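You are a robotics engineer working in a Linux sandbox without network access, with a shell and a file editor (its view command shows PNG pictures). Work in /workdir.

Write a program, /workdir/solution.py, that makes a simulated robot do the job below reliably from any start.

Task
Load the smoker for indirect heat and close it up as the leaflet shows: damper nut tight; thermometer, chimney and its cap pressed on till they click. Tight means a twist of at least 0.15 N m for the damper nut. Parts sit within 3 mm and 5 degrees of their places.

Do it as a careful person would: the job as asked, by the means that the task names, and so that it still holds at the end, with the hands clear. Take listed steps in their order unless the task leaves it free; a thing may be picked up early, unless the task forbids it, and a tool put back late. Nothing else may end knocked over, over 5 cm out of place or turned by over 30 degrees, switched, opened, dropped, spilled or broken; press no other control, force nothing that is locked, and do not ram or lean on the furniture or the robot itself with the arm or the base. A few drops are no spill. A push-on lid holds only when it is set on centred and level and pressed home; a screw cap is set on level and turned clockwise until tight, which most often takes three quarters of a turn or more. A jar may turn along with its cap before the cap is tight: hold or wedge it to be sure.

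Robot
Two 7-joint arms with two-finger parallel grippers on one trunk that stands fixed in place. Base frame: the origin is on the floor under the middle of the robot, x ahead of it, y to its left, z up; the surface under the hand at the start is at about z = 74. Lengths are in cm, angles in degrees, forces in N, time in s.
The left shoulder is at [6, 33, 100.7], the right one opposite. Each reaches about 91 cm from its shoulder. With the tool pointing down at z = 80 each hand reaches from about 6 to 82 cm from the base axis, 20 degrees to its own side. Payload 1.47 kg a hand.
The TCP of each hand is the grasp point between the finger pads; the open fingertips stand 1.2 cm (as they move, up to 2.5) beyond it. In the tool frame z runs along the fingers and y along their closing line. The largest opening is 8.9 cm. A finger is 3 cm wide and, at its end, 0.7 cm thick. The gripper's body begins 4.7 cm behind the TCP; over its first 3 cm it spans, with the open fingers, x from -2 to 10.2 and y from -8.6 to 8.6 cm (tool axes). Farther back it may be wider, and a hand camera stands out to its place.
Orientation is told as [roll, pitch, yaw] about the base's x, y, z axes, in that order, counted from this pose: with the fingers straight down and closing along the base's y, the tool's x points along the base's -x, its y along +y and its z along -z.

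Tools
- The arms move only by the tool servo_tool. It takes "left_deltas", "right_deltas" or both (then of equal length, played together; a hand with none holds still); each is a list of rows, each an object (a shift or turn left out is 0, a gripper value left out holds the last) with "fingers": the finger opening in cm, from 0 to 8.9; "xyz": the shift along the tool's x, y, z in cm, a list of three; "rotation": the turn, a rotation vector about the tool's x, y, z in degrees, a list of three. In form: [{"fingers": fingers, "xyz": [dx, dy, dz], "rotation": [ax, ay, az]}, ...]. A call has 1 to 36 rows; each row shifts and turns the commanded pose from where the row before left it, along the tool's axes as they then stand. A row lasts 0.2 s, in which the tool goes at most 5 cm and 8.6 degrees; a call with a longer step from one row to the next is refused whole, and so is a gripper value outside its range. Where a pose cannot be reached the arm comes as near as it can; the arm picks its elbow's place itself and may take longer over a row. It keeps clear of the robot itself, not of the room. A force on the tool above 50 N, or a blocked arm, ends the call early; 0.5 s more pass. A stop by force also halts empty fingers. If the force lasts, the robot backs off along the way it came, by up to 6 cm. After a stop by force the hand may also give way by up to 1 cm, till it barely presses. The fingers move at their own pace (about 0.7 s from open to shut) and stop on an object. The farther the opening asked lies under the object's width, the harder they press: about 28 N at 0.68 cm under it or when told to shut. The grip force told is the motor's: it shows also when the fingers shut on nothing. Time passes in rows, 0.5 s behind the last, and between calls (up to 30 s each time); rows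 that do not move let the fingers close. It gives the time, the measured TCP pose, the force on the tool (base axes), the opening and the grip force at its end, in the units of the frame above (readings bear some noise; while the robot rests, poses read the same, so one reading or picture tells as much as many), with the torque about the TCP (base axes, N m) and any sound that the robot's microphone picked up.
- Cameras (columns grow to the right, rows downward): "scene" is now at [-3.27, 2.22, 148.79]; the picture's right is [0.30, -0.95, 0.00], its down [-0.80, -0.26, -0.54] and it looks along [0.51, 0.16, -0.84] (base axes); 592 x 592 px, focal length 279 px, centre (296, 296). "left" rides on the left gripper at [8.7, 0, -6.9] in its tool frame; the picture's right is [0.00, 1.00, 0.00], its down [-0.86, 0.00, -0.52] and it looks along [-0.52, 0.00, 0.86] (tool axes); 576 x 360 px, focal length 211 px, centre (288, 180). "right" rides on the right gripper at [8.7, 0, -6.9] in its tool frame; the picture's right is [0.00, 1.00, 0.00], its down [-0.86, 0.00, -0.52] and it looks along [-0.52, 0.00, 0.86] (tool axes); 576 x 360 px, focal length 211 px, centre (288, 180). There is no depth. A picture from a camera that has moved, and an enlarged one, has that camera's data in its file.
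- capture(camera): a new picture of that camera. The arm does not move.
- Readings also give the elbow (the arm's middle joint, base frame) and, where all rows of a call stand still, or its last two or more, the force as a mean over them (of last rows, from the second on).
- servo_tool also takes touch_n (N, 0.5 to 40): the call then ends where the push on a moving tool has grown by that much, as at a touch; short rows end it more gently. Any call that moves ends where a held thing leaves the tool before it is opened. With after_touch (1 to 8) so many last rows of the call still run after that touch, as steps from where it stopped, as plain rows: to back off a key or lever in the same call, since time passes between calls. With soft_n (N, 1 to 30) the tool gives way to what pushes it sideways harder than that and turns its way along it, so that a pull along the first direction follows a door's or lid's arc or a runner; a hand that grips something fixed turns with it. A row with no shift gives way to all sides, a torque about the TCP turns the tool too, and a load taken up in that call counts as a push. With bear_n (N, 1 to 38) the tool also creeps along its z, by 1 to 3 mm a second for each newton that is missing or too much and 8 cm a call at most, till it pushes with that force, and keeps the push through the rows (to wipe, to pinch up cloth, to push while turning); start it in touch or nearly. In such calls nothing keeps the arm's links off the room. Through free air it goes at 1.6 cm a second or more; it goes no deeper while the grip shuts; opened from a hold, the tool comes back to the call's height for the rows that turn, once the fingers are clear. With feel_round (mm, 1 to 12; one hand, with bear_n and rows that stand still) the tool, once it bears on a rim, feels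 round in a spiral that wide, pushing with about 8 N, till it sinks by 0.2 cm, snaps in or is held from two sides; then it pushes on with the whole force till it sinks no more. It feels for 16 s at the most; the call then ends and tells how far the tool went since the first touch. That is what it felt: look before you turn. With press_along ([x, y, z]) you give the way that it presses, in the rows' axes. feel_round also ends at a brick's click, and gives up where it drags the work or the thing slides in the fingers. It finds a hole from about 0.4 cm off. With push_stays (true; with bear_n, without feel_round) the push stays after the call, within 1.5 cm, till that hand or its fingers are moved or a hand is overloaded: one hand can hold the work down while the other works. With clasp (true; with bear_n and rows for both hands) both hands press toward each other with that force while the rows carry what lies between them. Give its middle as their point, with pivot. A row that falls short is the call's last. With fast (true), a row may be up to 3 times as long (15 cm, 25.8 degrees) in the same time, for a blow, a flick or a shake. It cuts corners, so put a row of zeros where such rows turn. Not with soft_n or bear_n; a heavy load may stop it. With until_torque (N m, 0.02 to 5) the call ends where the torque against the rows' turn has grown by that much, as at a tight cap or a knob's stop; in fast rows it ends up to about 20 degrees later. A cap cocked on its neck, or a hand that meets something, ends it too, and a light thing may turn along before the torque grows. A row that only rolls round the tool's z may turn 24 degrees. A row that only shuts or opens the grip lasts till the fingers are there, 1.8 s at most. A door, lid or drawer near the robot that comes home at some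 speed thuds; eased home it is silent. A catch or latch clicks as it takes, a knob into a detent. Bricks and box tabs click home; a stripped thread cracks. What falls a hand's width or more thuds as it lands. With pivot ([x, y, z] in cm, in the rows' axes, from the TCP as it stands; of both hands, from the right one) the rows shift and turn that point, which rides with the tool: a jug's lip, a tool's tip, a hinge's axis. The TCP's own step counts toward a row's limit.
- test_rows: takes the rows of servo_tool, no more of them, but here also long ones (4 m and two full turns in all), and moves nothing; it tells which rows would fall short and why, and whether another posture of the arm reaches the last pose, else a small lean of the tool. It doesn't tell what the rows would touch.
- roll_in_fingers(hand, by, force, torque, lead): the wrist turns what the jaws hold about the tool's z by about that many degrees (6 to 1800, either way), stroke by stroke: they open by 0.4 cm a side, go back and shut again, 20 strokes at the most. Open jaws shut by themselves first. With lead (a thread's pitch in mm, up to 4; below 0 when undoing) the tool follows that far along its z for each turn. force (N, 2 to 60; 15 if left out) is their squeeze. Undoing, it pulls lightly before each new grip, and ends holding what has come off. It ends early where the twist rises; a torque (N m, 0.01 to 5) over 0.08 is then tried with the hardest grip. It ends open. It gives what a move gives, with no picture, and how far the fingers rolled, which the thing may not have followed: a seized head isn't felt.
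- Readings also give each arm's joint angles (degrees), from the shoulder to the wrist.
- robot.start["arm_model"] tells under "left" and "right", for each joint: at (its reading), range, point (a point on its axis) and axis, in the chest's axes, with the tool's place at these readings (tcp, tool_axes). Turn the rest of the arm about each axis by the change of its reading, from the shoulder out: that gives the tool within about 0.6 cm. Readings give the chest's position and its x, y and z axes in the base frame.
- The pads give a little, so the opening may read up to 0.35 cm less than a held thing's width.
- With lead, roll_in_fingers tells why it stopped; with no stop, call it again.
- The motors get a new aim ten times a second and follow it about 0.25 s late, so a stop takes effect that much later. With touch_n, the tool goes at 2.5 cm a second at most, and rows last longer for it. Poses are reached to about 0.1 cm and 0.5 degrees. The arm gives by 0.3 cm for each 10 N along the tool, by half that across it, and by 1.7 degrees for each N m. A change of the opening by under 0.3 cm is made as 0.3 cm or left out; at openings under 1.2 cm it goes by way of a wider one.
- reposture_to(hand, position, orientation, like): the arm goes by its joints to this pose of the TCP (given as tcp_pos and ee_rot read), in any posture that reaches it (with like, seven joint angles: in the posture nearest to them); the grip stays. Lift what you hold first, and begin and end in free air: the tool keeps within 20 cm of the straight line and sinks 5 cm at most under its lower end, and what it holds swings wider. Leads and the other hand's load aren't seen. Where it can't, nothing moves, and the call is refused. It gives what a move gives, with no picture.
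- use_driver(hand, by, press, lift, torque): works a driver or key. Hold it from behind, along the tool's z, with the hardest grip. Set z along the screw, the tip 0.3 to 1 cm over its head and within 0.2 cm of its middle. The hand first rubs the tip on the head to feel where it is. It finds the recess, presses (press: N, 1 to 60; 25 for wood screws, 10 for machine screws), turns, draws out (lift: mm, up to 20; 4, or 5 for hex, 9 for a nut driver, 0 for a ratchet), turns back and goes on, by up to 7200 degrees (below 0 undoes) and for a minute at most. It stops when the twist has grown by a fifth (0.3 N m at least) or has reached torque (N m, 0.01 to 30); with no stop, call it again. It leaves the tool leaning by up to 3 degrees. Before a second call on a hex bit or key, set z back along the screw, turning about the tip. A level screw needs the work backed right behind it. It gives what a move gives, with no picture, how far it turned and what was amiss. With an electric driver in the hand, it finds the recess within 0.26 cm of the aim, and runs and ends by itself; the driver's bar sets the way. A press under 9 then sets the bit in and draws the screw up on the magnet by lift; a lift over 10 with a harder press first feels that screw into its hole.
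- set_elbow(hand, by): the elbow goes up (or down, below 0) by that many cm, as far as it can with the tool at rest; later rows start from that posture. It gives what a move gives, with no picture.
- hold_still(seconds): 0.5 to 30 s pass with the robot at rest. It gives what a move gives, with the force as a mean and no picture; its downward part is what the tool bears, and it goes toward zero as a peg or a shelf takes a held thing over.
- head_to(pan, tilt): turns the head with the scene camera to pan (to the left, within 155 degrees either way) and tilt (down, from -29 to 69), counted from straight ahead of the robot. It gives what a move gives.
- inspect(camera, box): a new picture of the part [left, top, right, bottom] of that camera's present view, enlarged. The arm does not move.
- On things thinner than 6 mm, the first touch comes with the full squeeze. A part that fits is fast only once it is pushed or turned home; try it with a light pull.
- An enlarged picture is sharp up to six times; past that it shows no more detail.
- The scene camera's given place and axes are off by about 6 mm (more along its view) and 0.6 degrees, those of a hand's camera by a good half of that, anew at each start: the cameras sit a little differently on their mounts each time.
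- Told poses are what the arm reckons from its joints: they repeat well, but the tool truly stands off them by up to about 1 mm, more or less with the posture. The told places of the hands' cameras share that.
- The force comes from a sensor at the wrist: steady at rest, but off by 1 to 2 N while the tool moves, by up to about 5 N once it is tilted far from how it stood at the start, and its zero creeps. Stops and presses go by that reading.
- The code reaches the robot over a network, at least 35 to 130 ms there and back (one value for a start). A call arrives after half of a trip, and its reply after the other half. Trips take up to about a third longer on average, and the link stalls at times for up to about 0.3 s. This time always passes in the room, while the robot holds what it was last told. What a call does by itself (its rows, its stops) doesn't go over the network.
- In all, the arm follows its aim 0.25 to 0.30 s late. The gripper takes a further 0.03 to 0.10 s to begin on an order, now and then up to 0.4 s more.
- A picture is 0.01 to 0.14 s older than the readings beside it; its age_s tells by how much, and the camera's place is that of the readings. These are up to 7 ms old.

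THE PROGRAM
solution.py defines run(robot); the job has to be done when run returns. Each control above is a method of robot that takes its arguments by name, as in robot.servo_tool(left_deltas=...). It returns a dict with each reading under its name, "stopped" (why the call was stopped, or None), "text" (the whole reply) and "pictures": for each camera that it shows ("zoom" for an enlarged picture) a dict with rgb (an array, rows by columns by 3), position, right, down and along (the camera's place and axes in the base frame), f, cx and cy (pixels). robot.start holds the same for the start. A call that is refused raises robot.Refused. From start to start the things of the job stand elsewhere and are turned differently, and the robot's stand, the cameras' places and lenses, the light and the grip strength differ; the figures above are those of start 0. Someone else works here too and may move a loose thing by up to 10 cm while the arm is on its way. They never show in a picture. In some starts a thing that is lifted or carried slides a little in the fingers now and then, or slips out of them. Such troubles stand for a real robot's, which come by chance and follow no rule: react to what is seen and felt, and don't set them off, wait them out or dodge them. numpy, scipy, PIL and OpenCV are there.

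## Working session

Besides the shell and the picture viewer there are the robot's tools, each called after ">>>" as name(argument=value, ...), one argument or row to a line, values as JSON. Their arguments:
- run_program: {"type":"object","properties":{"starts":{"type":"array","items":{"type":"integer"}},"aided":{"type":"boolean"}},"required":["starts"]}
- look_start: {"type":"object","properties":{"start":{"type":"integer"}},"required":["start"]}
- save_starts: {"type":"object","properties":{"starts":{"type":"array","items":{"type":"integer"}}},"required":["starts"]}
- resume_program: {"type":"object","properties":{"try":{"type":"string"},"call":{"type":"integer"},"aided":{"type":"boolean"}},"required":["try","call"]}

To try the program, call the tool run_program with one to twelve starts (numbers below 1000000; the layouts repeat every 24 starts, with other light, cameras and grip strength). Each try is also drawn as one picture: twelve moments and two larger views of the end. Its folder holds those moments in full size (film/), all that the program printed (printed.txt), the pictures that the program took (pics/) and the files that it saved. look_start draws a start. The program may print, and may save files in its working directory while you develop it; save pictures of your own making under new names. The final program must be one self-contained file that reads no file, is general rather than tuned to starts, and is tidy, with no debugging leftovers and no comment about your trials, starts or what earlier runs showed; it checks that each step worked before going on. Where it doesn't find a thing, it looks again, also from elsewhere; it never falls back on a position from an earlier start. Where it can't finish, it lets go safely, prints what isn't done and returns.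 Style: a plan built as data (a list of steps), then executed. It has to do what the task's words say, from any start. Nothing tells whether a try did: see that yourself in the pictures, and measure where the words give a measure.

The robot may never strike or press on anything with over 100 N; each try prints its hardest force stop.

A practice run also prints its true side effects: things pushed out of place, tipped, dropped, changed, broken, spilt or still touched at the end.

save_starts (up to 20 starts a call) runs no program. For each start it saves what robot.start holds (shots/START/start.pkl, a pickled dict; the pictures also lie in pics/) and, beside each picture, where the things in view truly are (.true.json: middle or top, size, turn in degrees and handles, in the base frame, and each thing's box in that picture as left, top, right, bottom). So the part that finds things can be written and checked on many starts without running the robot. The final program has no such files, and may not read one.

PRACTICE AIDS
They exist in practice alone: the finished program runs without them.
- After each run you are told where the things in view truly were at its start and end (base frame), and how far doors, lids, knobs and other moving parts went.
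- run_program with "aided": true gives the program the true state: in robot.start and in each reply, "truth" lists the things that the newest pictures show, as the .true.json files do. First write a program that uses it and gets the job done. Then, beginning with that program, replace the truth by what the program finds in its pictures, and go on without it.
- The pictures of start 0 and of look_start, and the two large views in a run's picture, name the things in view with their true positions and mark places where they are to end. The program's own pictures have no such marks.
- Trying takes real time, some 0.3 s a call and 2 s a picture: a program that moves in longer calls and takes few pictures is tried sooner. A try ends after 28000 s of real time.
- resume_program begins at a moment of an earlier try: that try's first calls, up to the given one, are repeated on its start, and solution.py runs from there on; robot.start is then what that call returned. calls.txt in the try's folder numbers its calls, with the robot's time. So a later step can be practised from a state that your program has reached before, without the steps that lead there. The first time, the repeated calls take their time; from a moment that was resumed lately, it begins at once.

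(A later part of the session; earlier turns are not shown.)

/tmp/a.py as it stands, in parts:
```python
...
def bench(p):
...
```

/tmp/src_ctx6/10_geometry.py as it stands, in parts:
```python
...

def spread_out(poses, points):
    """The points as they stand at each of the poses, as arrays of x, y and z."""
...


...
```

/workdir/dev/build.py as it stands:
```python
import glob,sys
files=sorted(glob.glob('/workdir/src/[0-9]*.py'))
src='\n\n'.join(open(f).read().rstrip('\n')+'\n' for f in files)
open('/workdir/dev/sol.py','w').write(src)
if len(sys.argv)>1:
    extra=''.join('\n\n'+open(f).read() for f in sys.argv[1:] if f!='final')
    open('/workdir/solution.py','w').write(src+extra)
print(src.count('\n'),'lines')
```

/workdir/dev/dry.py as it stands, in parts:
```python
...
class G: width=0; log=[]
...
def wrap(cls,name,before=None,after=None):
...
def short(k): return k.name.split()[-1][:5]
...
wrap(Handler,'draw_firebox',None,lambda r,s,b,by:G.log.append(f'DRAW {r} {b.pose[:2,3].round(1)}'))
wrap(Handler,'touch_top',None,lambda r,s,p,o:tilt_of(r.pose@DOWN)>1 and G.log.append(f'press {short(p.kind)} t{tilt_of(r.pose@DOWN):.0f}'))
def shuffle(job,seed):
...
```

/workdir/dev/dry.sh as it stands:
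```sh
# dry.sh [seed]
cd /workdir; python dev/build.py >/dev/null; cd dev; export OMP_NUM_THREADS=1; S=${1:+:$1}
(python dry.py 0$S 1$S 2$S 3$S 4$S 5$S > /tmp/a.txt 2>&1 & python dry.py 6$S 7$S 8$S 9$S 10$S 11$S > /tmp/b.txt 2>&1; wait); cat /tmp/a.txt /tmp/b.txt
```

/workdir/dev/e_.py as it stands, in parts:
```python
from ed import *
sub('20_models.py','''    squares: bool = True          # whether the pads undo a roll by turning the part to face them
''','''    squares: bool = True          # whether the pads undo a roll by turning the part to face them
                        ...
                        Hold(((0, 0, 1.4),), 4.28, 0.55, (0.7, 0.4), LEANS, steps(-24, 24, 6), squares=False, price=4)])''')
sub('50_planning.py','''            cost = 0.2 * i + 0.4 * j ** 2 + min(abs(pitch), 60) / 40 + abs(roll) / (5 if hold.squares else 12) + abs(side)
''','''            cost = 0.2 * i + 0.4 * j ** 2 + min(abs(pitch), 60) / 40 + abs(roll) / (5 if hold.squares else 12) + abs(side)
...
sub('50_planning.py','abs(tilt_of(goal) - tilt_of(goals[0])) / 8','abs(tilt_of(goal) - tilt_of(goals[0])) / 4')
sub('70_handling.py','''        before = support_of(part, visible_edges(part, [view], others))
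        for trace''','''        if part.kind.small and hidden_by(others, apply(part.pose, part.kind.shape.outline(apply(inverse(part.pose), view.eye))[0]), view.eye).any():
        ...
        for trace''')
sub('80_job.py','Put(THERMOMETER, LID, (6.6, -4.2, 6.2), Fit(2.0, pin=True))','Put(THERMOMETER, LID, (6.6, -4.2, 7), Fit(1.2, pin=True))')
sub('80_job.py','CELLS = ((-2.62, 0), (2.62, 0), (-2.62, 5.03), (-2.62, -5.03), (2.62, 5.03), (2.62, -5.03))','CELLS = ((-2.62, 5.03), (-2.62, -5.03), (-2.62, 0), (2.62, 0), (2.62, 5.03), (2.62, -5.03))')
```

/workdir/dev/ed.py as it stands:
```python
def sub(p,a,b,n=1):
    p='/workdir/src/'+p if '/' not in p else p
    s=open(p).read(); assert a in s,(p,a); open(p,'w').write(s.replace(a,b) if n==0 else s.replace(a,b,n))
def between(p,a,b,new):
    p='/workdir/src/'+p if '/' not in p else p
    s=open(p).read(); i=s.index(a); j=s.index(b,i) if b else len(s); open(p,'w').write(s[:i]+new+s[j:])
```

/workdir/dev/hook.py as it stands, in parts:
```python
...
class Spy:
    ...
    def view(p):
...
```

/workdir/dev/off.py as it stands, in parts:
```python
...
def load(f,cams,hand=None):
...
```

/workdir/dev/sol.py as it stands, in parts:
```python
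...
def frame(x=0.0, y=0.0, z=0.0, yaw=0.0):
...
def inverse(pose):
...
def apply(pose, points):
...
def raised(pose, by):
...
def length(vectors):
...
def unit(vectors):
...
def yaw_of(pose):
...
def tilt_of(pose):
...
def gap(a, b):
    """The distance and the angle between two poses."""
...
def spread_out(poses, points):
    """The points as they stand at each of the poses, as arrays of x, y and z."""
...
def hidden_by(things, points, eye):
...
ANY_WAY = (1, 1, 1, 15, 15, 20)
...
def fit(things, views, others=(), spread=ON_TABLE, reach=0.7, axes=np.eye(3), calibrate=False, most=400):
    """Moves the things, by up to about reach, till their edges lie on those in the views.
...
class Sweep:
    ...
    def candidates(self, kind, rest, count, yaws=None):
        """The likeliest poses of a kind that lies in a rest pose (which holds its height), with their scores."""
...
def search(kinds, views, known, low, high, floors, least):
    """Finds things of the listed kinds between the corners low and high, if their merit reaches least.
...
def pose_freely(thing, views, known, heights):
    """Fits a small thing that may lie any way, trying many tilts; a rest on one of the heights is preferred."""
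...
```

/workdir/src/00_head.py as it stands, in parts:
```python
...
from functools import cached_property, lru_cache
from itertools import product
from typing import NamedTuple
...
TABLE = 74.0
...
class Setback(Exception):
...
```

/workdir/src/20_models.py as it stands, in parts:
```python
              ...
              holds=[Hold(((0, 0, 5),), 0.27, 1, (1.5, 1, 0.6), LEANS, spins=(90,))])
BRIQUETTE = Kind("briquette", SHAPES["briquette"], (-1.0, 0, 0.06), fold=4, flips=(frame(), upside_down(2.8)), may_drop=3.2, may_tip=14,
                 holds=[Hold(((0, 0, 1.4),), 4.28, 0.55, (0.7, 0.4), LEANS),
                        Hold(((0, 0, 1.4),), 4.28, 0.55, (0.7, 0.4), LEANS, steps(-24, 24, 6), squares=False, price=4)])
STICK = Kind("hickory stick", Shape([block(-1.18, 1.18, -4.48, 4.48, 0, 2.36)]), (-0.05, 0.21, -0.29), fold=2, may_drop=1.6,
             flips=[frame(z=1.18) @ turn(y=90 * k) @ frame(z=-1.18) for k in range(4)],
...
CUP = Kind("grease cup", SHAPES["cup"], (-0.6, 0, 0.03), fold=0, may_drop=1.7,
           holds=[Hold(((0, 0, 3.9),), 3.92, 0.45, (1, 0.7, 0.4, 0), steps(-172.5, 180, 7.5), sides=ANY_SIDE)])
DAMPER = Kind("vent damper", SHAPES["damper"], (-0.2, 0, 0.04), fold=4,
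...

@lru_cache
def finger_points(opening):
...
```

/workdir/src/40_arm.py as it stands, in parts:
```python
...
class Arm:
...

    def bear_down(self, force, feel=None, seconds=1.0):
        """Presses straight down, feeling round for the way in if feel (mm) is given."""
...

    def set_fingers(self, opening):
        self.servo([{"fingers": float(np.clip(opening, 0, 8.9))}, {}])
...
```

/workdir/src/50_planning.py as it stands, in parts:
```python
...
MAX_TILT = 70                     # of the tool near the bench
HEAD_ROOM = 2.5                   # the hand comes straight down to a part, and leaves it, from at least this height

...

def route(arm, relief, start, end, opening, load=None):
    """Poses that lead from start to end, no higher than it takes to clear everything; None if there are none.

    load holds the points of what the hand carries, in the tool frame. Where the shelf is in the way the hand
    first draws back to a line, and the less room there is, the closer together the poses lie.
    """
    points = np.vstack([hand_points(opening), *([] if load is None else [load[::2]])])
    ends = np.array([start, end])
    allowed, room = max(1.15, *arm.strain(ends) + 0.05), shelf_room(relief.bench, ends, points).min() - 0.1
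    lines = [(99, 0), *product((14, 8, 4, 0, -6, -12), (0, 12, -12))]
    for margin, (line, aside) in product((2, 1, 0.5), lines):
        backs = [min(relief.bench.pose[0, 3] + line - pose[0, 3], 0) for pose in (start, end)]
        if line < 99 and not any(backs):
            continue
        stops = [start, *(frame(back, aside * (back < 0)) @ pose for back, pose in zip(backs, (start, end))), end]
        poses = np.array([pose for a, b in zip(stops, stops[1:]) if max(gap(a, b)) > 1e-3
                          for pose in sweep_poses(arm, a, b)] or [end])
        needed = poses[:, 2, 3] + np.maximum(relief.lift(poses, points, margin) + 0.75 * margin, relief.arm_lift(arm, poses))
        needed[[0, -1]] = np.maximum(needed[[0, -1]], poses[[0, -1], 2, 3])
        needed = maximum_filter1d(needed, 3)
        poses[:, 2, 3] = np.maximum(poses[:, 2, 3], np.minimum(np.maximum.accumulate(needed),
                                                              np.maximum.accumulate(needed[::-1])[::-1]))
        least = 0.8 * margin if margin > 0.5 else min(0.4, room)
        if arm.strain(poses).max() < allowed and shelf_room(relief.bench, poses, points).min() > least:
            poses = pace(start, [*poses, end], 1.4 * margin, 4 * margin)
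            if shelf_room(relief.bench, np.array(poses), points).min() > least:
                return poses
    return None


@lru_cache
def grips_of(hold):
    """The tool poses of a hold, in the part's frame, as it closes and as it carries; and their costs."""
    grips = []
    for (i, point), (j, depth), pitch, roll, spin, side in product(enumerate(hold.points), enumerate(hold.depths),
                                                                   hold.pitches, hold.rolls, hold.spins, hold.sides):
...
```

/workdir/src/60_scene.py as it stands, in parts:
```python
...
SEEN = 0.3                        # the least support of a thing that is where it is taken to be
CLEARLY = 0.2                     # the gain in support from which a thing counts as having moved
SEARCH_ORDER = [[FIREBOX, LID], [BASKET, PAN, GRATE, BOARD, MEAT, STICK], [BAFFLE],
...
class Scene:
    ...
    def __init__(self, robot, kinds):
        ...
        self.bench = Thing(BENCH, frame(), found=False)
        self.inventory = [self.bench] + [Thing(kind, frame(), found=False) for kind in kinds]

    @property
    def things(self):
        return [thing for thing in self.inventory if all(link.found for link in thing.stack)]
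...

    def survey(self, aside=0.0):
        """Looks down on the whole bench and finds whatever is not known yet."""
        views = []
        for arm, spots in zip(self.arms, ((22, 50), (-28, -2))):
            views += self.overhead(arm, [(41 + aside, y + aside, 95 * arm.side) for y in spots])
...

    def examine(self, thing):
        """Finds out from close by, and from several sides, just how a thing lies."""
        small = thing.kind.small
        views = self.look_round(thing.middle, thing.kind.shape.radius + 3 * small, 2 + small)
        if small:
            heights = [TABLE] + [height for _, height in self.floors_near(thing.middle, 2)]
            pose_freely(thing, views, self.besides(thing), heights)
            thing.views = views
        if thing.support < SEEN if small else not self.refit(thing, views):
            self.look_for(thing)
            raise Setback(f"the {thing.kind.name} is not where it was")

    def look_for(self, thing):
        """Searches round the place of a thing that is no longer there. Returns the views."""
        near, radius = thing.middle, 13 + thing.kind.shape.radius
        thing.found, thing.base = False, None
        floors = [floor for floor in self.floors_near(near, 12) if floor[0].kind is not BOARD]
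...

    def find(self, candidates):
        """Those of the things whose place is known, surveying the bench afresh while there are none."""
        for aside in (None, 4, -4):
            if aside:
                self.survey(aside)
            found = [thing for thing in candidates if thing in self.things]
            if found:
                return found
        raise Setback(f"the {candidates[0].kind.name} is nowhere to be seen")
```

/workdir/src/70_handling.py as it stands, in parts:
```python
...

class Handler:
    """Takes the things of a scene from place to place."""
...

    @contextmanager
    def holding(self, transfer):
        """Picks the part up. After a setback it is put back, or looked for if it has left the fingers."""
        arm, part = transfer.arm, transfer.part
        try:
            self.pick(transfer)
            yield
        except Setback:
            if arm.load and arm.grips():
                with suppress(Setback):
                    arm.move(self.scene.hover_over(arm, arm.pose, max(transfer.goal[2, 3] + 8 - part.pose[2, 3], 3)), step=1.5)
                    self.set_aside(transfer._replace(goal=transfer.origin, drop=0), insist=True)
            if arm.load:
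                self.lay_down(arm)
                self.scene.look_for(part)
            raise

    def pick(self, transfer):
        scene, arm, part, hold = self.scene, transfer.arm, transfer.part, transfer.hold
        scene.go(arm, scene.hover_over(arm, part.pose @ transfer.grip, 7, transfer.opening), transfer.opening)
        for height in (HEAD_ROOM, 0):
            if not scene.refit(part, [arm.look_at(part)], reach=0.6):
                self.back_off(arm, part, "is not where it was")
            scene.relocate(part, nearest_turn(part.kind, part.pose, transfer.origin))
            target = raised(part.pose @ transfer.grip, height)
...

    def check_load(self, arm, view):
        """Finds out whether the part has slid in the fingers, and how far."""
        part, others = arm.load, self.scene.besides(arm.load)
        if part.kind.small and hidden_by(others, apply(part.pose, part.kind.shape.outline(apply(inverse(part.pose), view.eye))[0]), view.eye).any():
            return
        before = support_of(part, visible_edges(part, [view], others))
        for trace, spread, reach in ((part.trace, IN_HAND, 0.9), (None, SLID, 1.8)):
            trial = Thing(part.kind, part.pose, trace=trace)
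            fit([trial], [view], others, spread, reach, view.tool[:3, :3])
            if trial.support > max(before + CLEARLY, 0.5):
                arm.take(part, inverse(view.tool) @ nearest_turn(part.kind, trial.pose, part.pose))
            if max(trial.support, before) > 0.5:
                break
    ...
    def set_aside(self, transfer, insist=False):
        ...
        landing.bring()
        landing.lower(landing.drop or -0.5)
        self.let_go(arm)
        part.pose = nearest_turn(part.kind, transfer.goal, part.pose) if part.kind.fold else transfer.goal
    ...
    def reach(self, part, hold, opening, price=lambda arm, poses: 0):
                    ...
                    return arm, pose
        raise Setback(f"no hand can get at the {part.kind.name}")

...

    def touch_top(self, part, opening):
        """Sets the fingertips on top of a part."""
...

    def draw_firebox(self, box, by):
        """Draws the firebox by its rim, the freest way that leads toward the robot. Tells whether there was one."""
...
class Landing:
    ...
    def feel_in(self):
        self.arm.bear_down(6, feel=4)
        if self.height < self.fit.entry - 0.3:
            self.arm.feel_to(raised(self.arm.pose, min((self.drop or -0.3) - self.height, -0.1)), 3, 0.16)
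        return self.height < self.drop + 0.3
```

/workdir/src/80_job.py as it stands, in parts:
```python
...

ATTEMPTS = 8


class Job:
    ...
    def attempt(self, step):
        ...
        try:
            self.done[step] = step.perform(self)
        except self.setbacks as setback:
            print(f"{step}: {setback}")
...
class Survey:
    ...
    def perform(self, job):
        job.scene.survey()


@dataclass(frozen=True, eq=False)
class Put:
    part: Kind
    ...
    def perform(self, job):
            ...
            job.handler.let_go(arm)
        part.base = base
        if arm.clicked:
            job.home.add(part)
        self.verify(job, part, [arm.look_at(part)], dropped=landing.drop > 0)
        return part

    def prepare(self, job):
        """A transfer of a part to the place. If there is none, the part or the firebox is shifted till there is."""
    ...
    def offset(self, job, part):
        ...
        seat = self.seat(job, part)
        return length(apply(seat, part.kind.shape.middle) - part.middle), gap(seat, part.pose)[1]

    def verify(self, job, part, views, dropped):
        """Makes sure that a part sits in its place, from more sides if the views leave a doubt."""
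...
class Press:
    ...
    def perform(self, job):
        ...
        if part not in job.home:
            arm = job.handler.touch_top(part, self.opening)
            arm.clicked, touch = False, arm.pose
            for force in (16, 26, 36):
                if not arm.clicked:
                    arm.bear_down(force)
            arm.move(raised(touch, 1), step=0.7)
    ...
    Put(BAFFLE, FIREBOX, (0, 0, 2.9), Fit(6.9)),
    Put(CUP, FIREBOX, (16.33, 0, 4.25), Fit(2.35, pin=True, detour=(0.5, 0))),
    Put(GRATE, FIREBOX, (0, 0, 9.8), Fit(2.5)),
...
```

```bash
cd /workdir/dev; cp -r ../src snap/src_c9; cat > x1.py <<'E'
from ed import *
# arm
sub('40_arm.py','''    def set_fingers(self, opening):''','''    def rub_to(self, pose, force):
        """Bears down with a force and slides, at the height it is at, to a pose that lies close by."""
        self.bear_down(force, seconds=0.6)
        for _ in range(2):
            level = raised(pose, self.pose[2, 3] - pose[2, 3])
            if gap(self.pose, level)[0] > 0.1 or gap(self.pose, level)[1] > 1.5:
                self.bear_down(force, rows=rows_through(self.pose, pace(self.pose, [level], 0.1, 1.5)), seconds=0.2)

    def rise(self, by):
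        """Goes straight up from a press, after which the arm's aim still lies deeper than the tool."""
        height = self.pose[2, 3] + by
        for _ in range(4):
            if self.pose[2, 3] < height - 0.4:
                self.servo(rows_through(self.pose, pace(self.pose, [raised(self.pose, by)], 0.7, 8)) + [{}])

    def set_fingers(self, opening):''')
between('40_arm.py','    def bear_down','    def rub_to','''    def bear_down(self, force, rows=(), seconds=1.0, **options):
        """Presses straight down, through the rows and for some seconds more."""
        self.servo([*rows, *[{}] * round(seconds / 0.2)], bear_n=force, press_along=(-self.pose[2, :3]).tolist(), **options)

''')
sub('70_handling.py','bear_down(6, feel=4)','bear_down(6, feel_round=4)')
# models
sub('20_models.py','''BRIQUETTE = Kind("briquette", SHAPES["briquette"], (-1.0, 0, 0.06), fold=4, flips=(frame(), upside_down(2.8)), may_drop=3.2, may_tip=14,
                 holds=[Hold(((0, 0, 1.4),), 4.28, 0.55, (0.7, 0.4), LEANS),
                        Hold(((0, 0, 1.4),), 4.28, 0.55, (0.7, 0.4), LEANS, steps(-24, 24, 6), squares=False, price=4)])''',
'''BRIQUETTE = Kind("briquette", SHAPES["briquette"], (-1.0, 0, 0.06), fold=4, flips=(frame(), upside_down(2.8)),
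                 may_drop=3.4, may_tip=14,
                 holds=[Hold(((0, 0, 1.4),), 4.28, 0.55, (0.9, 0.8, 0.5), LEANS, rolls, squares=False, price=price)
                        for rolls, price in (((0,), 0), (steps(-24, 24, 6), 4))])''')
sub('20_models.py','3.92, 0.45,','3.92, 0.55,')
sub('80_job.py','Fit(2.35, pin=True, detour=(0.5, 0))','Fit(2.35, detour=(0.5, 0))')
# route
between('50_planning.py','def route(','@lru_cache','''def route(arm, relief, start, end, opening, load=None):
    """Poses that lead from start to end over everything known; None if there are none.

    load holds the points of what the hand carries, in the tool frame. Where it can, a long way also clears
    whatever may have been put in it unseen. Where the shelf is in the way the hand first draws back to a line,
    and the less room there is, the closer together the poses lie.
    """
    points = np.vstack([hand_points(opening), *([] if load is None else [load[::2]])])
    ends = np.array([start, end])
    allowed, room = max(1.15, *arm.strain(ends) + 0.05), shelf_room(relief.bench, ends, points).min() - 0.1
    cautions = [(2, CRUISING)] * (length((end - start)[:2, 3]) > 6) + [(2, TABLE), (1, TABLE), (0.5, TABLE)]
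    for (margin, floor), (line, aside) in product(cautions, [(99, 0), *product((14, 8, 4, 0, -6, -12), (0, 12, -12))]):
        backs = [min(relief.bench.pose[0, 3] + line - pose[0, 3], 0) for pose in (start, end)]
        if line < 99 and not any(backs):
            continue
        stops = [start, *(frame(back, aside * (back < 0)) @ pose for back, pose in zip(backs, (start, end))), end]
        poses = np.array([pose for a, b in zip(stops, stops[1:]) if max(gap(a, b)) > 1e-3
                          for pose in sweep_poses(arm, a, b)] or [end])
        high = poses.copy()
        high[:, 2, 3] += np.maximum(floor - spread_out(poses, points)[2].min(1), 0)
        spare = (arm.strain(high) < 1) & (shelf_room(relief.bench, high, points) > 3)
        needed = poses[:, 2, 3] + np.maximum(relief.lift(poses, points, margin) + 0.75 * margin, relief.arm_lift(arm, poses))
        needed[[0, -1]] = np.maximum(needed[[0, -1]], poses[[0, -1], 2, 3])
        needed = np.maximum(maximum_filter1d(needed, 3), spare * high[:, 2, 3] * (floor > TABLE))
        poses[:, 2, 3] = np.maximum(poses[:, 2, 3], np.minimum(np.maximum.accumulate(needed),
                                                              np.maximum.accumulate(needed[::-1])[::-1]))
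        least = 0.8 * margin if margin > 0.5 else min(0.4, room)
        if arm.strain(poses).max() < allowed and shelf_room(relief.bench, poses, points).min() > least:
            poses = pace(start, [*poses, end], 1.4 * margin, 4 * margin)
            if shelf_room(relief.bench, np.array(poses), points).min() > least:
                return poses
    return None


''')
sub('50_planning.py','''HEAD_ROOM =''','''CRUISING = TABLE + 11.5           # over the top of every loose thing
HEAD_ROOM =''')
# scene
between('60_scene.py','    def examine','    def look_for','''    def examine(self, thing):
        """Finds out from close by, and from several sides, just how a thing lies."""
        small, middle = thing.kind.small, thing.middle
        views = self.look_round(middle, thing.kind.shape.radius + 3 * small, 2 + small)
        if small:
            heights = [TABLE] + [height for _, height in self.floors_near(middle, 2)]
            pose_freely(thing, views, self.besides(thing), heights)
            thing.views = views
        else:
            self.refit(thing, views)
        if thing.support < (SEEN if thing.base else SURE):
            self.look_for(thing.stack[0])
            if thing not in self.things or length(thing.middle - middle) > 1:
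                raise Setback(f"the {thing.kind.name} is not where it was")

''')
sub('60_scene.py','''CLEARLY =''','''SURE = 0.5                        # the support that leaves no doubt about its pose
CLEARLY =''')
between('60_scene.py','    def find(','','''    def find(self, candidates):
        """Those of the things whose place is known, after surveying the bench afresh if there are none."""
        self.survey_until(lambda: set(candidates) & set(self.things))
        found = [thing for thing in candidates if thing in self.things]
        if not found:
            raise Setback(f"the {candidates[0].kind.name} is nowhere to be seen")
        return found

    def survey_until(self, content):
        for _ in range(2):
            if not content():
                self.survey()
''')
sub('60_scene.py','''    def survey(self, aside=0.0):
        """Looks down on the whole bench and finds whatever is not known yet."""
        views = []
''','''    def survey(self):
        """Looks down on the whole bench, each time from other spots, and finds whatever is not known yet."""
        views, aside = [], next(self.asides)
''')
sub('60_scene.py','''for kind in kinds]

''','''for kind in kinds]
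        self.asides = cycle((0, 4, -4, 2, -2))

''')
sub('00_head.py','import product','import cycle, product')
# handling
between('70_handling.py','    def check_load','        before =','''    def check_load(self, arm, view):
        """Finds out whether the part has slid in the fingers, and how far."""
        part, others = arm.load, self.scene.besides(arm.load)
        outline = apply(part.pose, part.kind.shape.outline(apply(inverse(part.pose), view.eye))[0])
        if part.kind.small and hidden_by(others, outline, view.eye).any():
            return
''')
sub('70_handling.py','max(before + CLEARLY, 0.5)','max(before + CLEARLY, SURE)')
sub('70_handling.py','max(trial.support, before) > 0.5','max(trial.support, before) > SURE')
sub('70_handling.py','''        landing.lower(landing.drop or -0.5)
''','''        if not landing.lower(landing.drop or -0.5) and landing.height > landing.drop + 1.5 and not insist:
            raise Setback(f"something is in the way of the {part.kind.name}")
''')
between('70_handling.py','    def touch_top','    def draw_firebox','''    @contextmanager
    def touching(self, part, opening):
        """Sets the fingertips on top of a part."""
        top = (*part.kind.shape.middle[:2], part.kind.shape.corners[:, 2].max())
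        arm, pose = self.reach(part, Hold((top,), opening, 0, (0,), LEANS, steps(-24, 24, 8), (0, 90), squares=False), opening)
        try:
            if arm.feel_to(raised(pose, -1), 2.5, 0.2) < 0.2:
                raise Setback(f"the fingertips missed the {part.kind.name}")
            yield arm
        finally:
            arm.rise(1.2)
            arm.move(self.scene.hover_over(arm, arm.pose, 5), step=2)

    def drag(self, part, goal):
        """Slides a part a little way with the fingertips on its top. Returns the arm that did it."""
        for opening in (2.5, 0):
            with suppress(OutOfReach), self.touching(part, opening) as arm:
                lag = frame(*0.06 * unit((goal - part.pose)[:2, 3]))
                arm.rub_to(lag @ goal @ inverse(part.pose) @ arm.pose, 3)
                self.scene.relocate(part, goal)
                return arm
        raise OutOfReach(f"no fingertip can get at the {part.kind.name}")

''')
sub('70_handling.py','raise Setback(f"no hand can get','raise OutOfReach(f"no hand can get')
sub('70_handling.py','''class Handler:''','''class OutOfReach(Setback):
    """Neither hand has a way to a part."""


class Handler:''')
sub('70_handling.py','''        return self.height < self.drop + 0.3''','''        return self.height < max(self.drop + 0.3, min(self.fit.entry - 0.5, 0.5))''')
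# job
sub('80_job.py','''        try:
            self.done[step] = step.perform(self)''','''        try:
            if self.tries[step] % 3 == 0:
                self.scene.survey()
            self.done[step] = step.perform(self)''')
sub('80_job.py','''        job.scene.survey()


''','''        job.scene.survey()
        job.scene.survey_until(lambda: job.scene.things == job.scene.inventory)


''')
between('80_job.py','        part.base = base\n','    def prepare','''        part.base = base
        if arm.clicked:
            job.home.add(part)
        self.verify(job, part, arm)
        return part

''')
between('80_job.py','    def verify','@dataclass(frozen=True, eq=False)\nclass Fetch','''    def sits_well(self, job, part, share=1.0):
        """Whether a part lies within a share of the tolerance of its place."""
        return np.all(self.offset(job, part) <= share * TOLERANCE)

    def measure(self, job, part, arm):
        """Finds out how a part lies that the arm has just left in its place, from more sides if there is a doubt."""
        scene, seat = job.scene, self.seat(job, part)
        middle = apply(seat, part.kind.shape.middle)
        level = frame(*part.middle[:2], middle[2], yaw_of(part.pose @ inverse(seat))) @ frame(*-middle) @ seat
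        scene.relocate(part, nearest_turn(part.kind, level, self.goal(job)))
        views, part.views = [arm.look_at(part)], ()
        scene.refit(part, views, IN_PLACE, 0.5, gain=0 if part.kind.may_drop else 0.1)
        if part.kind is BRIQUETTE or part.support < SURE or not self.sits_well(job, part, 0.6):
            views += scene.look_round(part.middle, part.kind.shape.radius + 2, 2)
            part.views = ()
            scene.refit(part, views, IN_PLACE, 0.6)
            if not scene.refit(part, views, ANY_WAY, gain=0.1):
                scene.look_for(part)
                raise Setback(f"the {part.kind.name} is not in its place")
        print(f"{part.kind.name}: {{:.2f}} cm and {{:.1f}} degrees off its place".format(*self.offset(job, part)))

    def verify(self, job, part, arm):
        """Makes sure that a part sits in its place. A briquette is slid there; another part has to be set in again."""
        self.measure(job, part, arm)
        for share in (0.65, 0.8, 0.9):
            if part.kind is BRIQUETTE and not self.sits_well(job, part, share):
                with suppress(OutOfReach):
                    self.measure(job, part, job.handler.drag(part, self.seat(job, part)))
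        if part not in job.home and not self.sits_well(job, part, 1 if job.tries[self] < 3 else 2):
            part.base = None
            raise Setback(f"the {part.kind.name} is off its place")


''')
sub('80_job.py','''        return length(apply(seat, part.kind.shape.middle) - part.middle), gap(seat, part.pose)[1]''','''        return np.array([length(apply(seat, part.kind.shape.middle) - part.middle), gap(seat, part.pose)[1]])''')
sub('80_job.py','ATTEMPTS = 8\n','ATTEMPTS = 8\nTOLERANCE = np.array([0.3, 5])    # how far and by what angle a part may be off its place\n')
between('80_job.py','            arm = job.handler.touch_top','            if not arm.clicked:\n                raise','''            with job.handler.touching(part, self.opening) as arm:
                arm.clicked = False
                for force in (16, 26, 36):
                    if not arm.clicked:
                        arm.bear_down(force)
''')
sub('/workdir/dev/dry.py',"wrap(Handler,'touch_top',None,lambda r,s,p,o:tilt_of(r.pose@DOWN)>1 and G.log.append(f'press {short(p.kind)} t{tilt_of(r.pose@DOWN):.0f}'))",
'''wrap(Handler,'reach',None,lambda r,s,p,h,o,*a:(tilt_of(r[1]@DOWN)>(20 if p.kind is BRIQUETTE else 1) or p.kind is BRIQUETTE and not o) and G.log.append(f'reach {short(p.kind)} o{o} t{tilt_of(r[1]@DOWN):.0f}'))
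_verify=Put.verify
def verify(step,job,part,arm):
    if part.kind is BRIQUETTE:
        try: job.handler.drag(part,step.seat(job,part))
        except Setback as e: G.log.append(str(e))
    _verify(step,job,part,arm)
Put.verify=verify''')
sub('/workdir/dev/sm.sh',"""m=re.search(r'([\\d.]+) mm and ([\\d.]+)',l); out.append(f"e{m[1]}/""","""m=re.search(r'([\\d.]+) (?:mm|cm) and ([\\d.]+)',l); out.append(f"e{float(m[1])*(10 if ' cm ' in l else 1):.1f}/""")
E
python x1.py && sh dry.sh
```

```text
Traceback (most recent call last):
  File "/workdir/dev/dry.py", line 60, in <module>
    with contextlib.redirect_stdout(out): job.work(); job.retire()
                                          ~~~~~~~~^^
  File "/workdir/dev/sol.py", line 1989, in work
    self.attempt(self.left[0])
    ~~~~~~~~~~~~^^^^^^^^^^^^^^
  File "/workdir/dev/sol.py", line 1996, in attempt
    self.done[step] = step.perform(self)
                      ~~~~~~~~~~~~^^^^^^
  File "/workdir/dev/sol.py", line 2048, in perform
    scene.examine(base)
    ~~~~~~~~~~~~~^^^^^^
  File "/workdir/dev/dry.py", line 18, in <lambda>
    Scene.examine=lambda s,t:(s.look_round(t.middle,t.kind.shape.radius+3*t.kind.small,2+t.kind.small),setattr(t,'views',(1,)))
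                              ~~~~~~~~~~~~^^^^^^^^^^^^^^^^^^^^^^^^^^^^^^^^^^^^^^^^^^^^^^^^^^^^^^^^^^^^
  File "/workdir/dev/sol.py", line 1536, in look_round
    self.go(self.arms[which], poses[index], 8.9)
    ~~~~~~~^^^^^^^^^^^^^^^^^^^^^^^^^^^^^^^^^^^^^
  File "/workdir/dev/sol.py", line 1460, in go
    poses = route(arm, self.relief(), arm.pose, pose, min(arm.opening, 9 if opening is None else opening), arm.load_points)
  File "/workdir/dev/sol.py", line 1253, in route
    cautions = [(2, CRUISING)] * (length((end - start)[:2, 3]) > 6) + [(2, TABLE), (1, TABLE), (0.5, TABLE)]
               ~~~~~~~~~~~~~~~~^~~~~~~~~~~~~~~~~~~~~~~~~~~~~~~~~~~~
TypeError: can't multiply sequence by non-int of type 'numpy.bool'
Traceback (most recent call last):
  File "/workdir/dev/dry.py", line 60, in <module>
    with contextlib.redirect_stdout(out): job.work(); job.retire()
                                          ~~~~~~~~^^
  File "/workdir/dev/sol.py", line 1989, in work
    self.attempt(self.left[0])
    ~~~~~~~~~~~~^^^^^^^^^^^^^^
  File "/workdir/dev/sol.py", line 1996, in attempt
    self.done[step] = step.perform(self)
                      ~~~~~~~~~~~~^^^^^^
  File "/workdir/dev/sol.py", line 2048, in perform
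    scene.examine(base)
    ~~~~~~~~~~~~~^^^^^^
  File "/workdir/dev/dry.py", line 18, in <lambda>
    Scene.examine=lambda s,t:(s.look_round(t.middle,t.kind.shape.radius+3*t.kind.small,2+t.kind.small),setattr(t,'views',(1,)))
                              ~~~~~~~~~~~~^^^^^^^^^^^^^^^^^^^^^^^^^^^^^^^^^^^^^^^^^^^^^^^^^^^^^^^^^^^^
  File "/workdir/dev/sol.py", line 1536, in look_round
    self.go(self.arms[which], poses[index], 8.9)
    ~~~~~~~^^^^^^^^^^^^^^^^^^^^^^^^^^^^^^^^^^^^^
  File "/workdir/dev/sol.py", line 1460, in go
    poses = route(arm, self.relief(), arm.pose, pose, min(arm.opening, 9 if opening is None else opening), arm.load_points)
  File "/workdir/dev/sol.py", line 1253, in route
    cautions = [(2, CRUISING)] * (length((end - start)[:2, 3]) > 6) + [(2, TABLE), (1, TABLE), (0.5, TABLE)]
               ~~~~~~~~~~~~~~~~^~~~~~~~~~~~~~~~~~~~~~~~~~~~~~~~~~~~
TypeError: can't multiply sequence by non-int of type 'numpy.bool'
```

```bash
cd /workdir/dev; cat > x1.py <<'E'
from ed import *
sub('50_planning.py','''    cautions = [(2, CRUISING)] * (length((end - start)[:2, 3]) > 6) + [(2, TABLE), (1, TABLE), (0.5, TABLE)]
''','''    cautions = [(2, CRUISING), (2, 0), (1, 0), (0.5, 0)][0 if length((end - start)[:2, 3]) > 6 else 1:]
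''')
sub('50_planning.py',' * (floor > TABLE))',')')
sub('10_geometry.py','def spread_out(','''def slide(pose, goal, point):
    """The motion in the level plane that comes nearest to taking a body, about a point of it, from a pose to a goal."""
    return frame(*apply(goal, point)[:2], 0, yaw_of(goal @ inverse(pose))) @ frame(*-apply(pose, point)[:2])


def spread_out(''')
between('80_job.py','        middle = apply(seat','        views, part.views','''        level = slide(seat, part.pose, part.kind.shape.middle) @ seat
        scene.relocate(part, nearest_turn(part.kind, level, self.goal(job)))
''')
between('70_handling.py','        for opening in (2.5, 0)','                self.scene.relocate(part, goal)','''        motion = slide(part.pose, goal, part.kind.shape.middle)
        lag = frame(*0.06 * unit(apply(motion, part.middle) - part.middle))
        for opening in (2.5, 0):
            with suppress(OutOfReach), self.touching(part, opening) as arm:
                arm.rub_to(lag @ motion @ arm.pose, 3)
''')
E
python x1.py && sh dry.sh
```

```text
0 15s rows 4050 briqu l c17.8 d2.1 t12/26 tip14; briqu r c17.9 d2.1 t12/26 tip14; stick r c8.8 t22/10; STAGE nut l c4.8 t30/30; dampe r c10.7 t30/30 
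1 15s rows 3642 briqu l c17.9 d2.1 t12/26 tip14; briqu l c17.9 d2.1 t12/26 tip14; DRAW True [51.5 17.2]; STAGE nut l c0.1 t0/0 
2 13s rows 3689 briqu l c17.9 d2.1 t12/26 tip14; briqu l c18.0 d2.1 t12/26 tip14; stick l c10.2 t30/0; dampe r c8.6 t40/40; STAGE dampe r c8.6 t40/40; reach cap o0 t10 
3 18s rows 4154 briqu r c17.8 d2.1 t12/26 tip14; briqu r c18.1 d2.1 t12/26 tip14; STAGE therm r c4.9 t22/45; STAGE pipe l c5.4 t21/21 tip90 
4 20s rows 4005 briqu l c17.9 d2.1 t12/26 tip14; briqu l c17.9 d2.1 t12/26 tip14; DRAW True [51.5 12.4]; STAGE pipe l c4.9 t23/67 tip180 
5 18s rows 3911 briqu l c17.9 d2.1 t12/26 tip14; briqu l c18.4 d2.1 t12/26 tip14; STAGE pipe l c1.5 t15/0 tip90 
6 19s rows 4104 briqu r c18.6 d2.1 t12/26 tip14; briqu r c17.8 d2.0 t12/26 tip14; briqu l c12.9 d2.3 t30/30; briqu l c14.3 d2.3 t30/30; stick r c9.9 t30/0; STAGE pipe l c2.0 t15/0 tip90 
7 22s rows 4453 briqu l c17.9 d2.1 t12/26 tip14; briqu l c17.8 d2.0 t12/26 tip14; DRAW True [56.7 11.2]; STAGE nut r c5.1 t5/45; reach therm o0 t10; pipe l c9.0 t27/67 tip180; STAGE pipe l c9.0 t27/67 tip180; reach cap o0 t10 
8 15s rows 3999 briqu l c18.2 d2.1 t12/26 tip14; briqu l c18.4 d2.1 t12/26 tip14; briqu l c13.4 d1.8 t20/6 tip14; STAGE dampe l c5.4 t30/30; nut r c7.3 t30/30 
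9 15s rows 4099 briqu l c18.1 d2.1 t12/26 tip14; briqu r c17.9 d2.1 t12/26 tip14; briqu r c16.6 d1.4 t21/8 tip14; stick l c8.8 t22/10; cup l c8.6 t23/23; dampe r c8.4 t30/30; STAGE therm r c3.2 t12/45; reach pipe o2.5 t10; reach cap o0 t10 
10 18s rows 3953 briqu l c18.0 d2.1 t12/26 tip14; briqu l c18.0 d2.1 t12/26 tip14; pipe l c9.4 t33/30 tip90; STAGE pipe l c9.4 t33/30 tip90 
11 19s rows 4317 briqu l c17.9 d2.1 t12/26 tip14; briqu l c17.8 d2.1 t12/26 tip14; cup l c8.1 t15/15; nut r c10.1 t60/60; STAGE nut r c10.1 t60/60; STAGE pipe l c2.0 t45/0 tip90 
```

```bash
cd /workdir/dev; sed -i 's/^_verify=Put.verify/_verify=Put.measure/; s/^Put.verify=verify/Put.measure=verify/' hook.py; cat e1.py; python build.py hook.py e1.py
```

```text
ATTEMPTS=4
2219 lines
```

>>> run_program(
  starts=[0,29,31,35],
  aided=true,
)

```text
start 0: the program ran to its end; ended at 452 s after 289 calls; force stops 0; side effects: none; picture: runs/023_start0/film.png
truly, at the start (base frame, cm): smoker firebox middle [50.5, 10.6, 80.1], turned -90.0 degrees; charcoal basket middle [30.1, 60.4, 77.0], turned -84.0 degrees; charcoal briquette middle [36.4, 35.7, 75.4], turned -76.0 degrees; charcoal briquette middle [29.2, 33.8, 75.4], turned 15.0 degrees; charcoal briquette middle [26.5, 27.4, 75.4], turned 84.0 degrees; charcoal briquette middle [68.2, 41.5, 75.4], turned -95.0 degrees; charcoal briquette middle [36.8, 28.1, 75.4], turned -90.0 degrees; charcoal briquette middle [36.6, 18.4, 75.4], turned -114.0 degrees; hickory stick middle [29.8, 8.1, 75.2], turned 1.0 degrees; hickory stick middle [36.8, 8.7, 75.2], turned 4.0 degrees; heat baffle middle [36.2, -7.3, 77.2], turned 4.0 degrees; drip pan middle [32.9, -25.1, 76.1], turned -1.0 degrees; cooking grate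 middle [49.3, -21.7, 75.9], turned -89.0 degrees; peppered brisket piece middle [29.0, -7.7, 76.0], turned 11.0 degrees; smoker lid middle [52.2, 44.9, 79.2], turned -93.0 degrees; vent damper middle [75.8, -7.5, 74.4], turned -65.0 degrees
truly, at the end (base frame, cm): smoker firebox middle [50.5, 10.6, 80.1], turned -90.0 degrees; charcoal basket middle [50.3, 20.8, 79.9], turned -90.0 degrees; charcoal briquette middle [55.6, 23.7, 78.7], turned -91.0 degrees; charcoal briquette middle [29.2, 33.8, 75.4], turned 15.0 degrees; charcoal briquette middle [45.1, 23.7, 78.7], turned 87.0 degrees; charcoal briquette middle [68.2, 41.5, 75.4], turned -95.0 degrees; charcoal briquette middle [36.8, 28.1, 75.4], turned -90.0 degrees; charcoal briquette middle [36.6, 18.4, 75.4], turned -114.0 degrees; hickory stick middle [29.8, 8.1, 75.2], turned 1.0 degrees; hickory stick middle [36.8, 8.7, 75.2], turned 4.0 degrees; heat baffle middle [36.2, -7.3, 77.2], turned 4.0 degrees; drip pan middle [32.9, -25.1, 76.1], turned -1.0 degrees; cooking grate middle [49.3, -21.7, 75.9], turned -89.0 degrees; peppered brisket piece middle [29.0, -7.7, 76.0], turned 11.0 degrees; smoker lid middle [52.2, 44.9, 79.2], turned -93.0 degrees; vent damper middle [75.8, -7.5, 74.4], turned -65.0 degrees

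start 29: the program ran to its end; ended at 2006 s after 1219 calls; force stops 0; side effects: none; picture: runs/023_start29/film.png
truly, at the start (base frame, cm): smoker firebox middle [50.5, 10.6, 80.1], turned -90.0 degrees; charcoal basket middle [30.8, 50.4, 77.0], turned 2.0 degrees; charcoal briquette middle [28.0, 36.3, 75.4], turned -81.0 degrees; charcoal briquette middle [29.8, 28.8, 75.4], turned 138.0 degrees; charcoal briquette middle [29.6, 19.4, 75.4], turned -98.0 degrees; charcoal briquette middle [34.7, 36.0, 75.4], turned -169.0 degrees; charcoal briquette middle [37.2, 29.3, 75.4], turned -90.0 degrees; hickory stick middle [29.5, 10.7, 75.2], turned 14.0 degrees; hickory stick middle [35.5, 17.5, 75.2], turned -10.0 degrees; heat baffle middle [37.4, -4.9, 77.2], turned 1.0 degrees; drip pan middle [31.7, -25.7, 76.1], turned 1.0 degrees; cooking grate middle [49.5, -22.0, 75.9], turned -92.0 degrees; peppered brisket piece middle [29.5, -8.6, 76.0], turned 13.0 degrees; smoker lid middle [51.6, 45.9, 79.2], turned -91.0 degrees; vent damper middle [73.4, 15.6, 74.4], turned 111.0 degrees; grease cup middle [68.6, 38.7, 76.2], turned -6.0 degrees
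truly, at the end (base frame, cm): smoker firebox middle [50.5, 10.6, 80.1], turned -90.0 degrees; smoker lid middle [50.5, 13.1, 90.7], turned -90.0 degrees; vent damper middle [50.6, 20.6, 92.1], turned 90.0 degrees; grease cup middle [50.6, -3.3, 80.4], turned -19.0 degrees; damper nut middle [50.5, 20.6, 93.3], turned -80.0 degrees; lid thermometer middle [46.3, 6.5, 93.5], turned -131.0 degrees; chimney pipe middle [54.5, 4.3, 94.3], turned 103.0 degrees; chimney cap middle [54.5, 4.3, 97.8], turned 133.0 degrees; black lead middle [50.0, -47.5, 74.3]; white lead middle [50.0, -59.7, 74.3]

start 31: the program ran to its end; ended at 1504 s after 851 calls; force stops 0; side effects: none; picture: runs/023_start31/film.png
truly, at the start (base frame, cm): smoker firebox middle [63.3, 11.8, 80.1], turned 15.0 degrees; charcoal basket middle [33.1, 48.6, 77.0], turned -8.0 degrees; charcoal briquette middle [29.8, 36.3, 75.4], turned -87.0 degrees; charcoal briquette middle [28.5, 29.9, 75.4], turned 175.0 degrees; charcoal briquette middle [28.2, 20.6, 75.4], turned -79.0 degrees; charcoal briquette middle [38.2, 35.1, 75.4], turned -85.0 degrees; charcoal briquette middle [36.5, 29.0, 75.4], turned -89.0 degrees; charcoal briquette middle [36.6, 22.1, 75.4], turned 107.0 degrees; hickory stick middle [30.0, 11.9, 75.2], turned -17.0 degrees; hickory stick middle [40.3, 12.2, 75.2], turned -172.0 degrees; heat baffle middle [35.9, -5.8, 77.2], turned 3.0 degrees; drip pan middle [31.7, -24.2, 76.1], turned -3.0 degrees; cooking grate middle [50.3, -21.8, 75.9], turned -90.0 degrees; peppered brisket piece middle [28.8, -6.3, 76.0], turned 4.0 degrees; smoker lid middle [52.2, 42.8, 79.2], turned -90.0 degrees; vent damper middle [83.3, -17.4, 74.4], turned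 -77.0 degrees
truly, at the end (base frame, cm): smoker firebox middle [60.6, 11.1, 80.1], turned 14.0 degrees; smoker lid middle [58.2, 10.5, 90.7], turned 14.0 degrees; vent damper middle [50.9, 8.7, 92.1], turned 14.0 degrees; damper nut middle [50.9, 8.7, 93.3], turned -162.0 degrees; lid thermometer middle [65.6, 7.9, 93.5], turned 14.0 degrees; chimney pipe middle [65.8, 16.4, 94.3], turned 179.0 degrees; chimney cap middle [65.8, 16.4, 97.8], turned -115.0 degrees; black lead middle [50.0, -47.5, 74.3]; white lead middle [50.0, -59.7, 74.3]

start 35: the program ran to its end; ended at 411 s after 272 calls; force stops 0; side effects: none; picture: runs/023_start35/film.png
truly, at the start (base frame, cm): smoker firebox middle [50.5, 0.6, 80.1], turned -90.0 degrees; charcoal basket middle [33.7, 41.0, 77.0], turned 173.0 degrees; charcoal briquette middle [31.8, 27.5, 75.4], turned -86.0 degrees; charcoal briquette middle [28.7, 21.0, 75.4], turned -93.0 degrees; charcoal briquette middle [30.3, 10.1, 75.4], turned -72.0 degrees; charcoal briquette middle [67.2, 29.2, 75.4], turned -1.0 degrees; charcoal briquette middle [36.2, 17.9, 75.4], turned -111.0 degrees; charcoal briquette middle [37.1, 11.5, 75.4], turned -90.0 degrees; hickory stick middle [33.1, 0.2, 75.2], turned -21.0 degrees; heat baffle middle [36.9, -14.1, 77.2], turned 0.0 degrees; drip pan middle [32.5, -35.0, 76.1], turned 1.0 degrees; cooking grate middle [50.7, -32.0, 75.9], turned -89.0 degrees; peppered brisket piece middle [29.6, -18.0, 76.0], turned 165.0 degrees; smoker lid middle [52.0, 35.1, 79.2], turned -89.0 degrees; vent damper middle [67.9, -6.4, 74.4], turned -115.0 degrees; grease cup middle [74.3, 16.6, 76.2], turned 75.0 degrees
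truly, at the end (base frame, cm): smoker firebox middle [50.5, 0.6, 80.1], turned -90.0 degrees; charcoal basket middle [50.6, 10.4, 79.9], turned 90.0 degrees; charcoal briquette middle [31.8, 27.5, 75.4], turned -86.0 degrees; charcoal briquette middle [55.8, 13.3, 78.7], turned -91.0 degrees; charcoal briquette middle [30.3, 10.1, 75.4], turned -72.0 degrees; charcoal briquette middle [67.2, 29.2, 75.4], turned -1.0 degrees; charcoal briquette middle [36.2, 17.9, 75.4], turned -111.0 degrees; charcoal briquette middle [37.1, 11.5, 75.4], turned -90.0 degrees; hickory stick middle [33.1, 0.2, 75.2], turned -21.0 degrees; hickory stick middle [66.0, 6.4, 75.2], turned -151.0 degrees; heat baffle middle [36.9, -14.1, 77.2], turned 0.0 degrees; drip pan middle [32.5, -35.0, 76.1], turned 1.0 degrees; cooking grate middle [50.7, -32.0, 75.9], turned -89.0 degrees; peppered brisket piece middle [29.6, -18.0, 76.0], turned 165.0 degrees; smoker lid middle [52.0, 35.1, 79.2], turned -89.0 degrees; vent damper middle [67.9, -6.4, 74.4], turned -115.0 degrees
```

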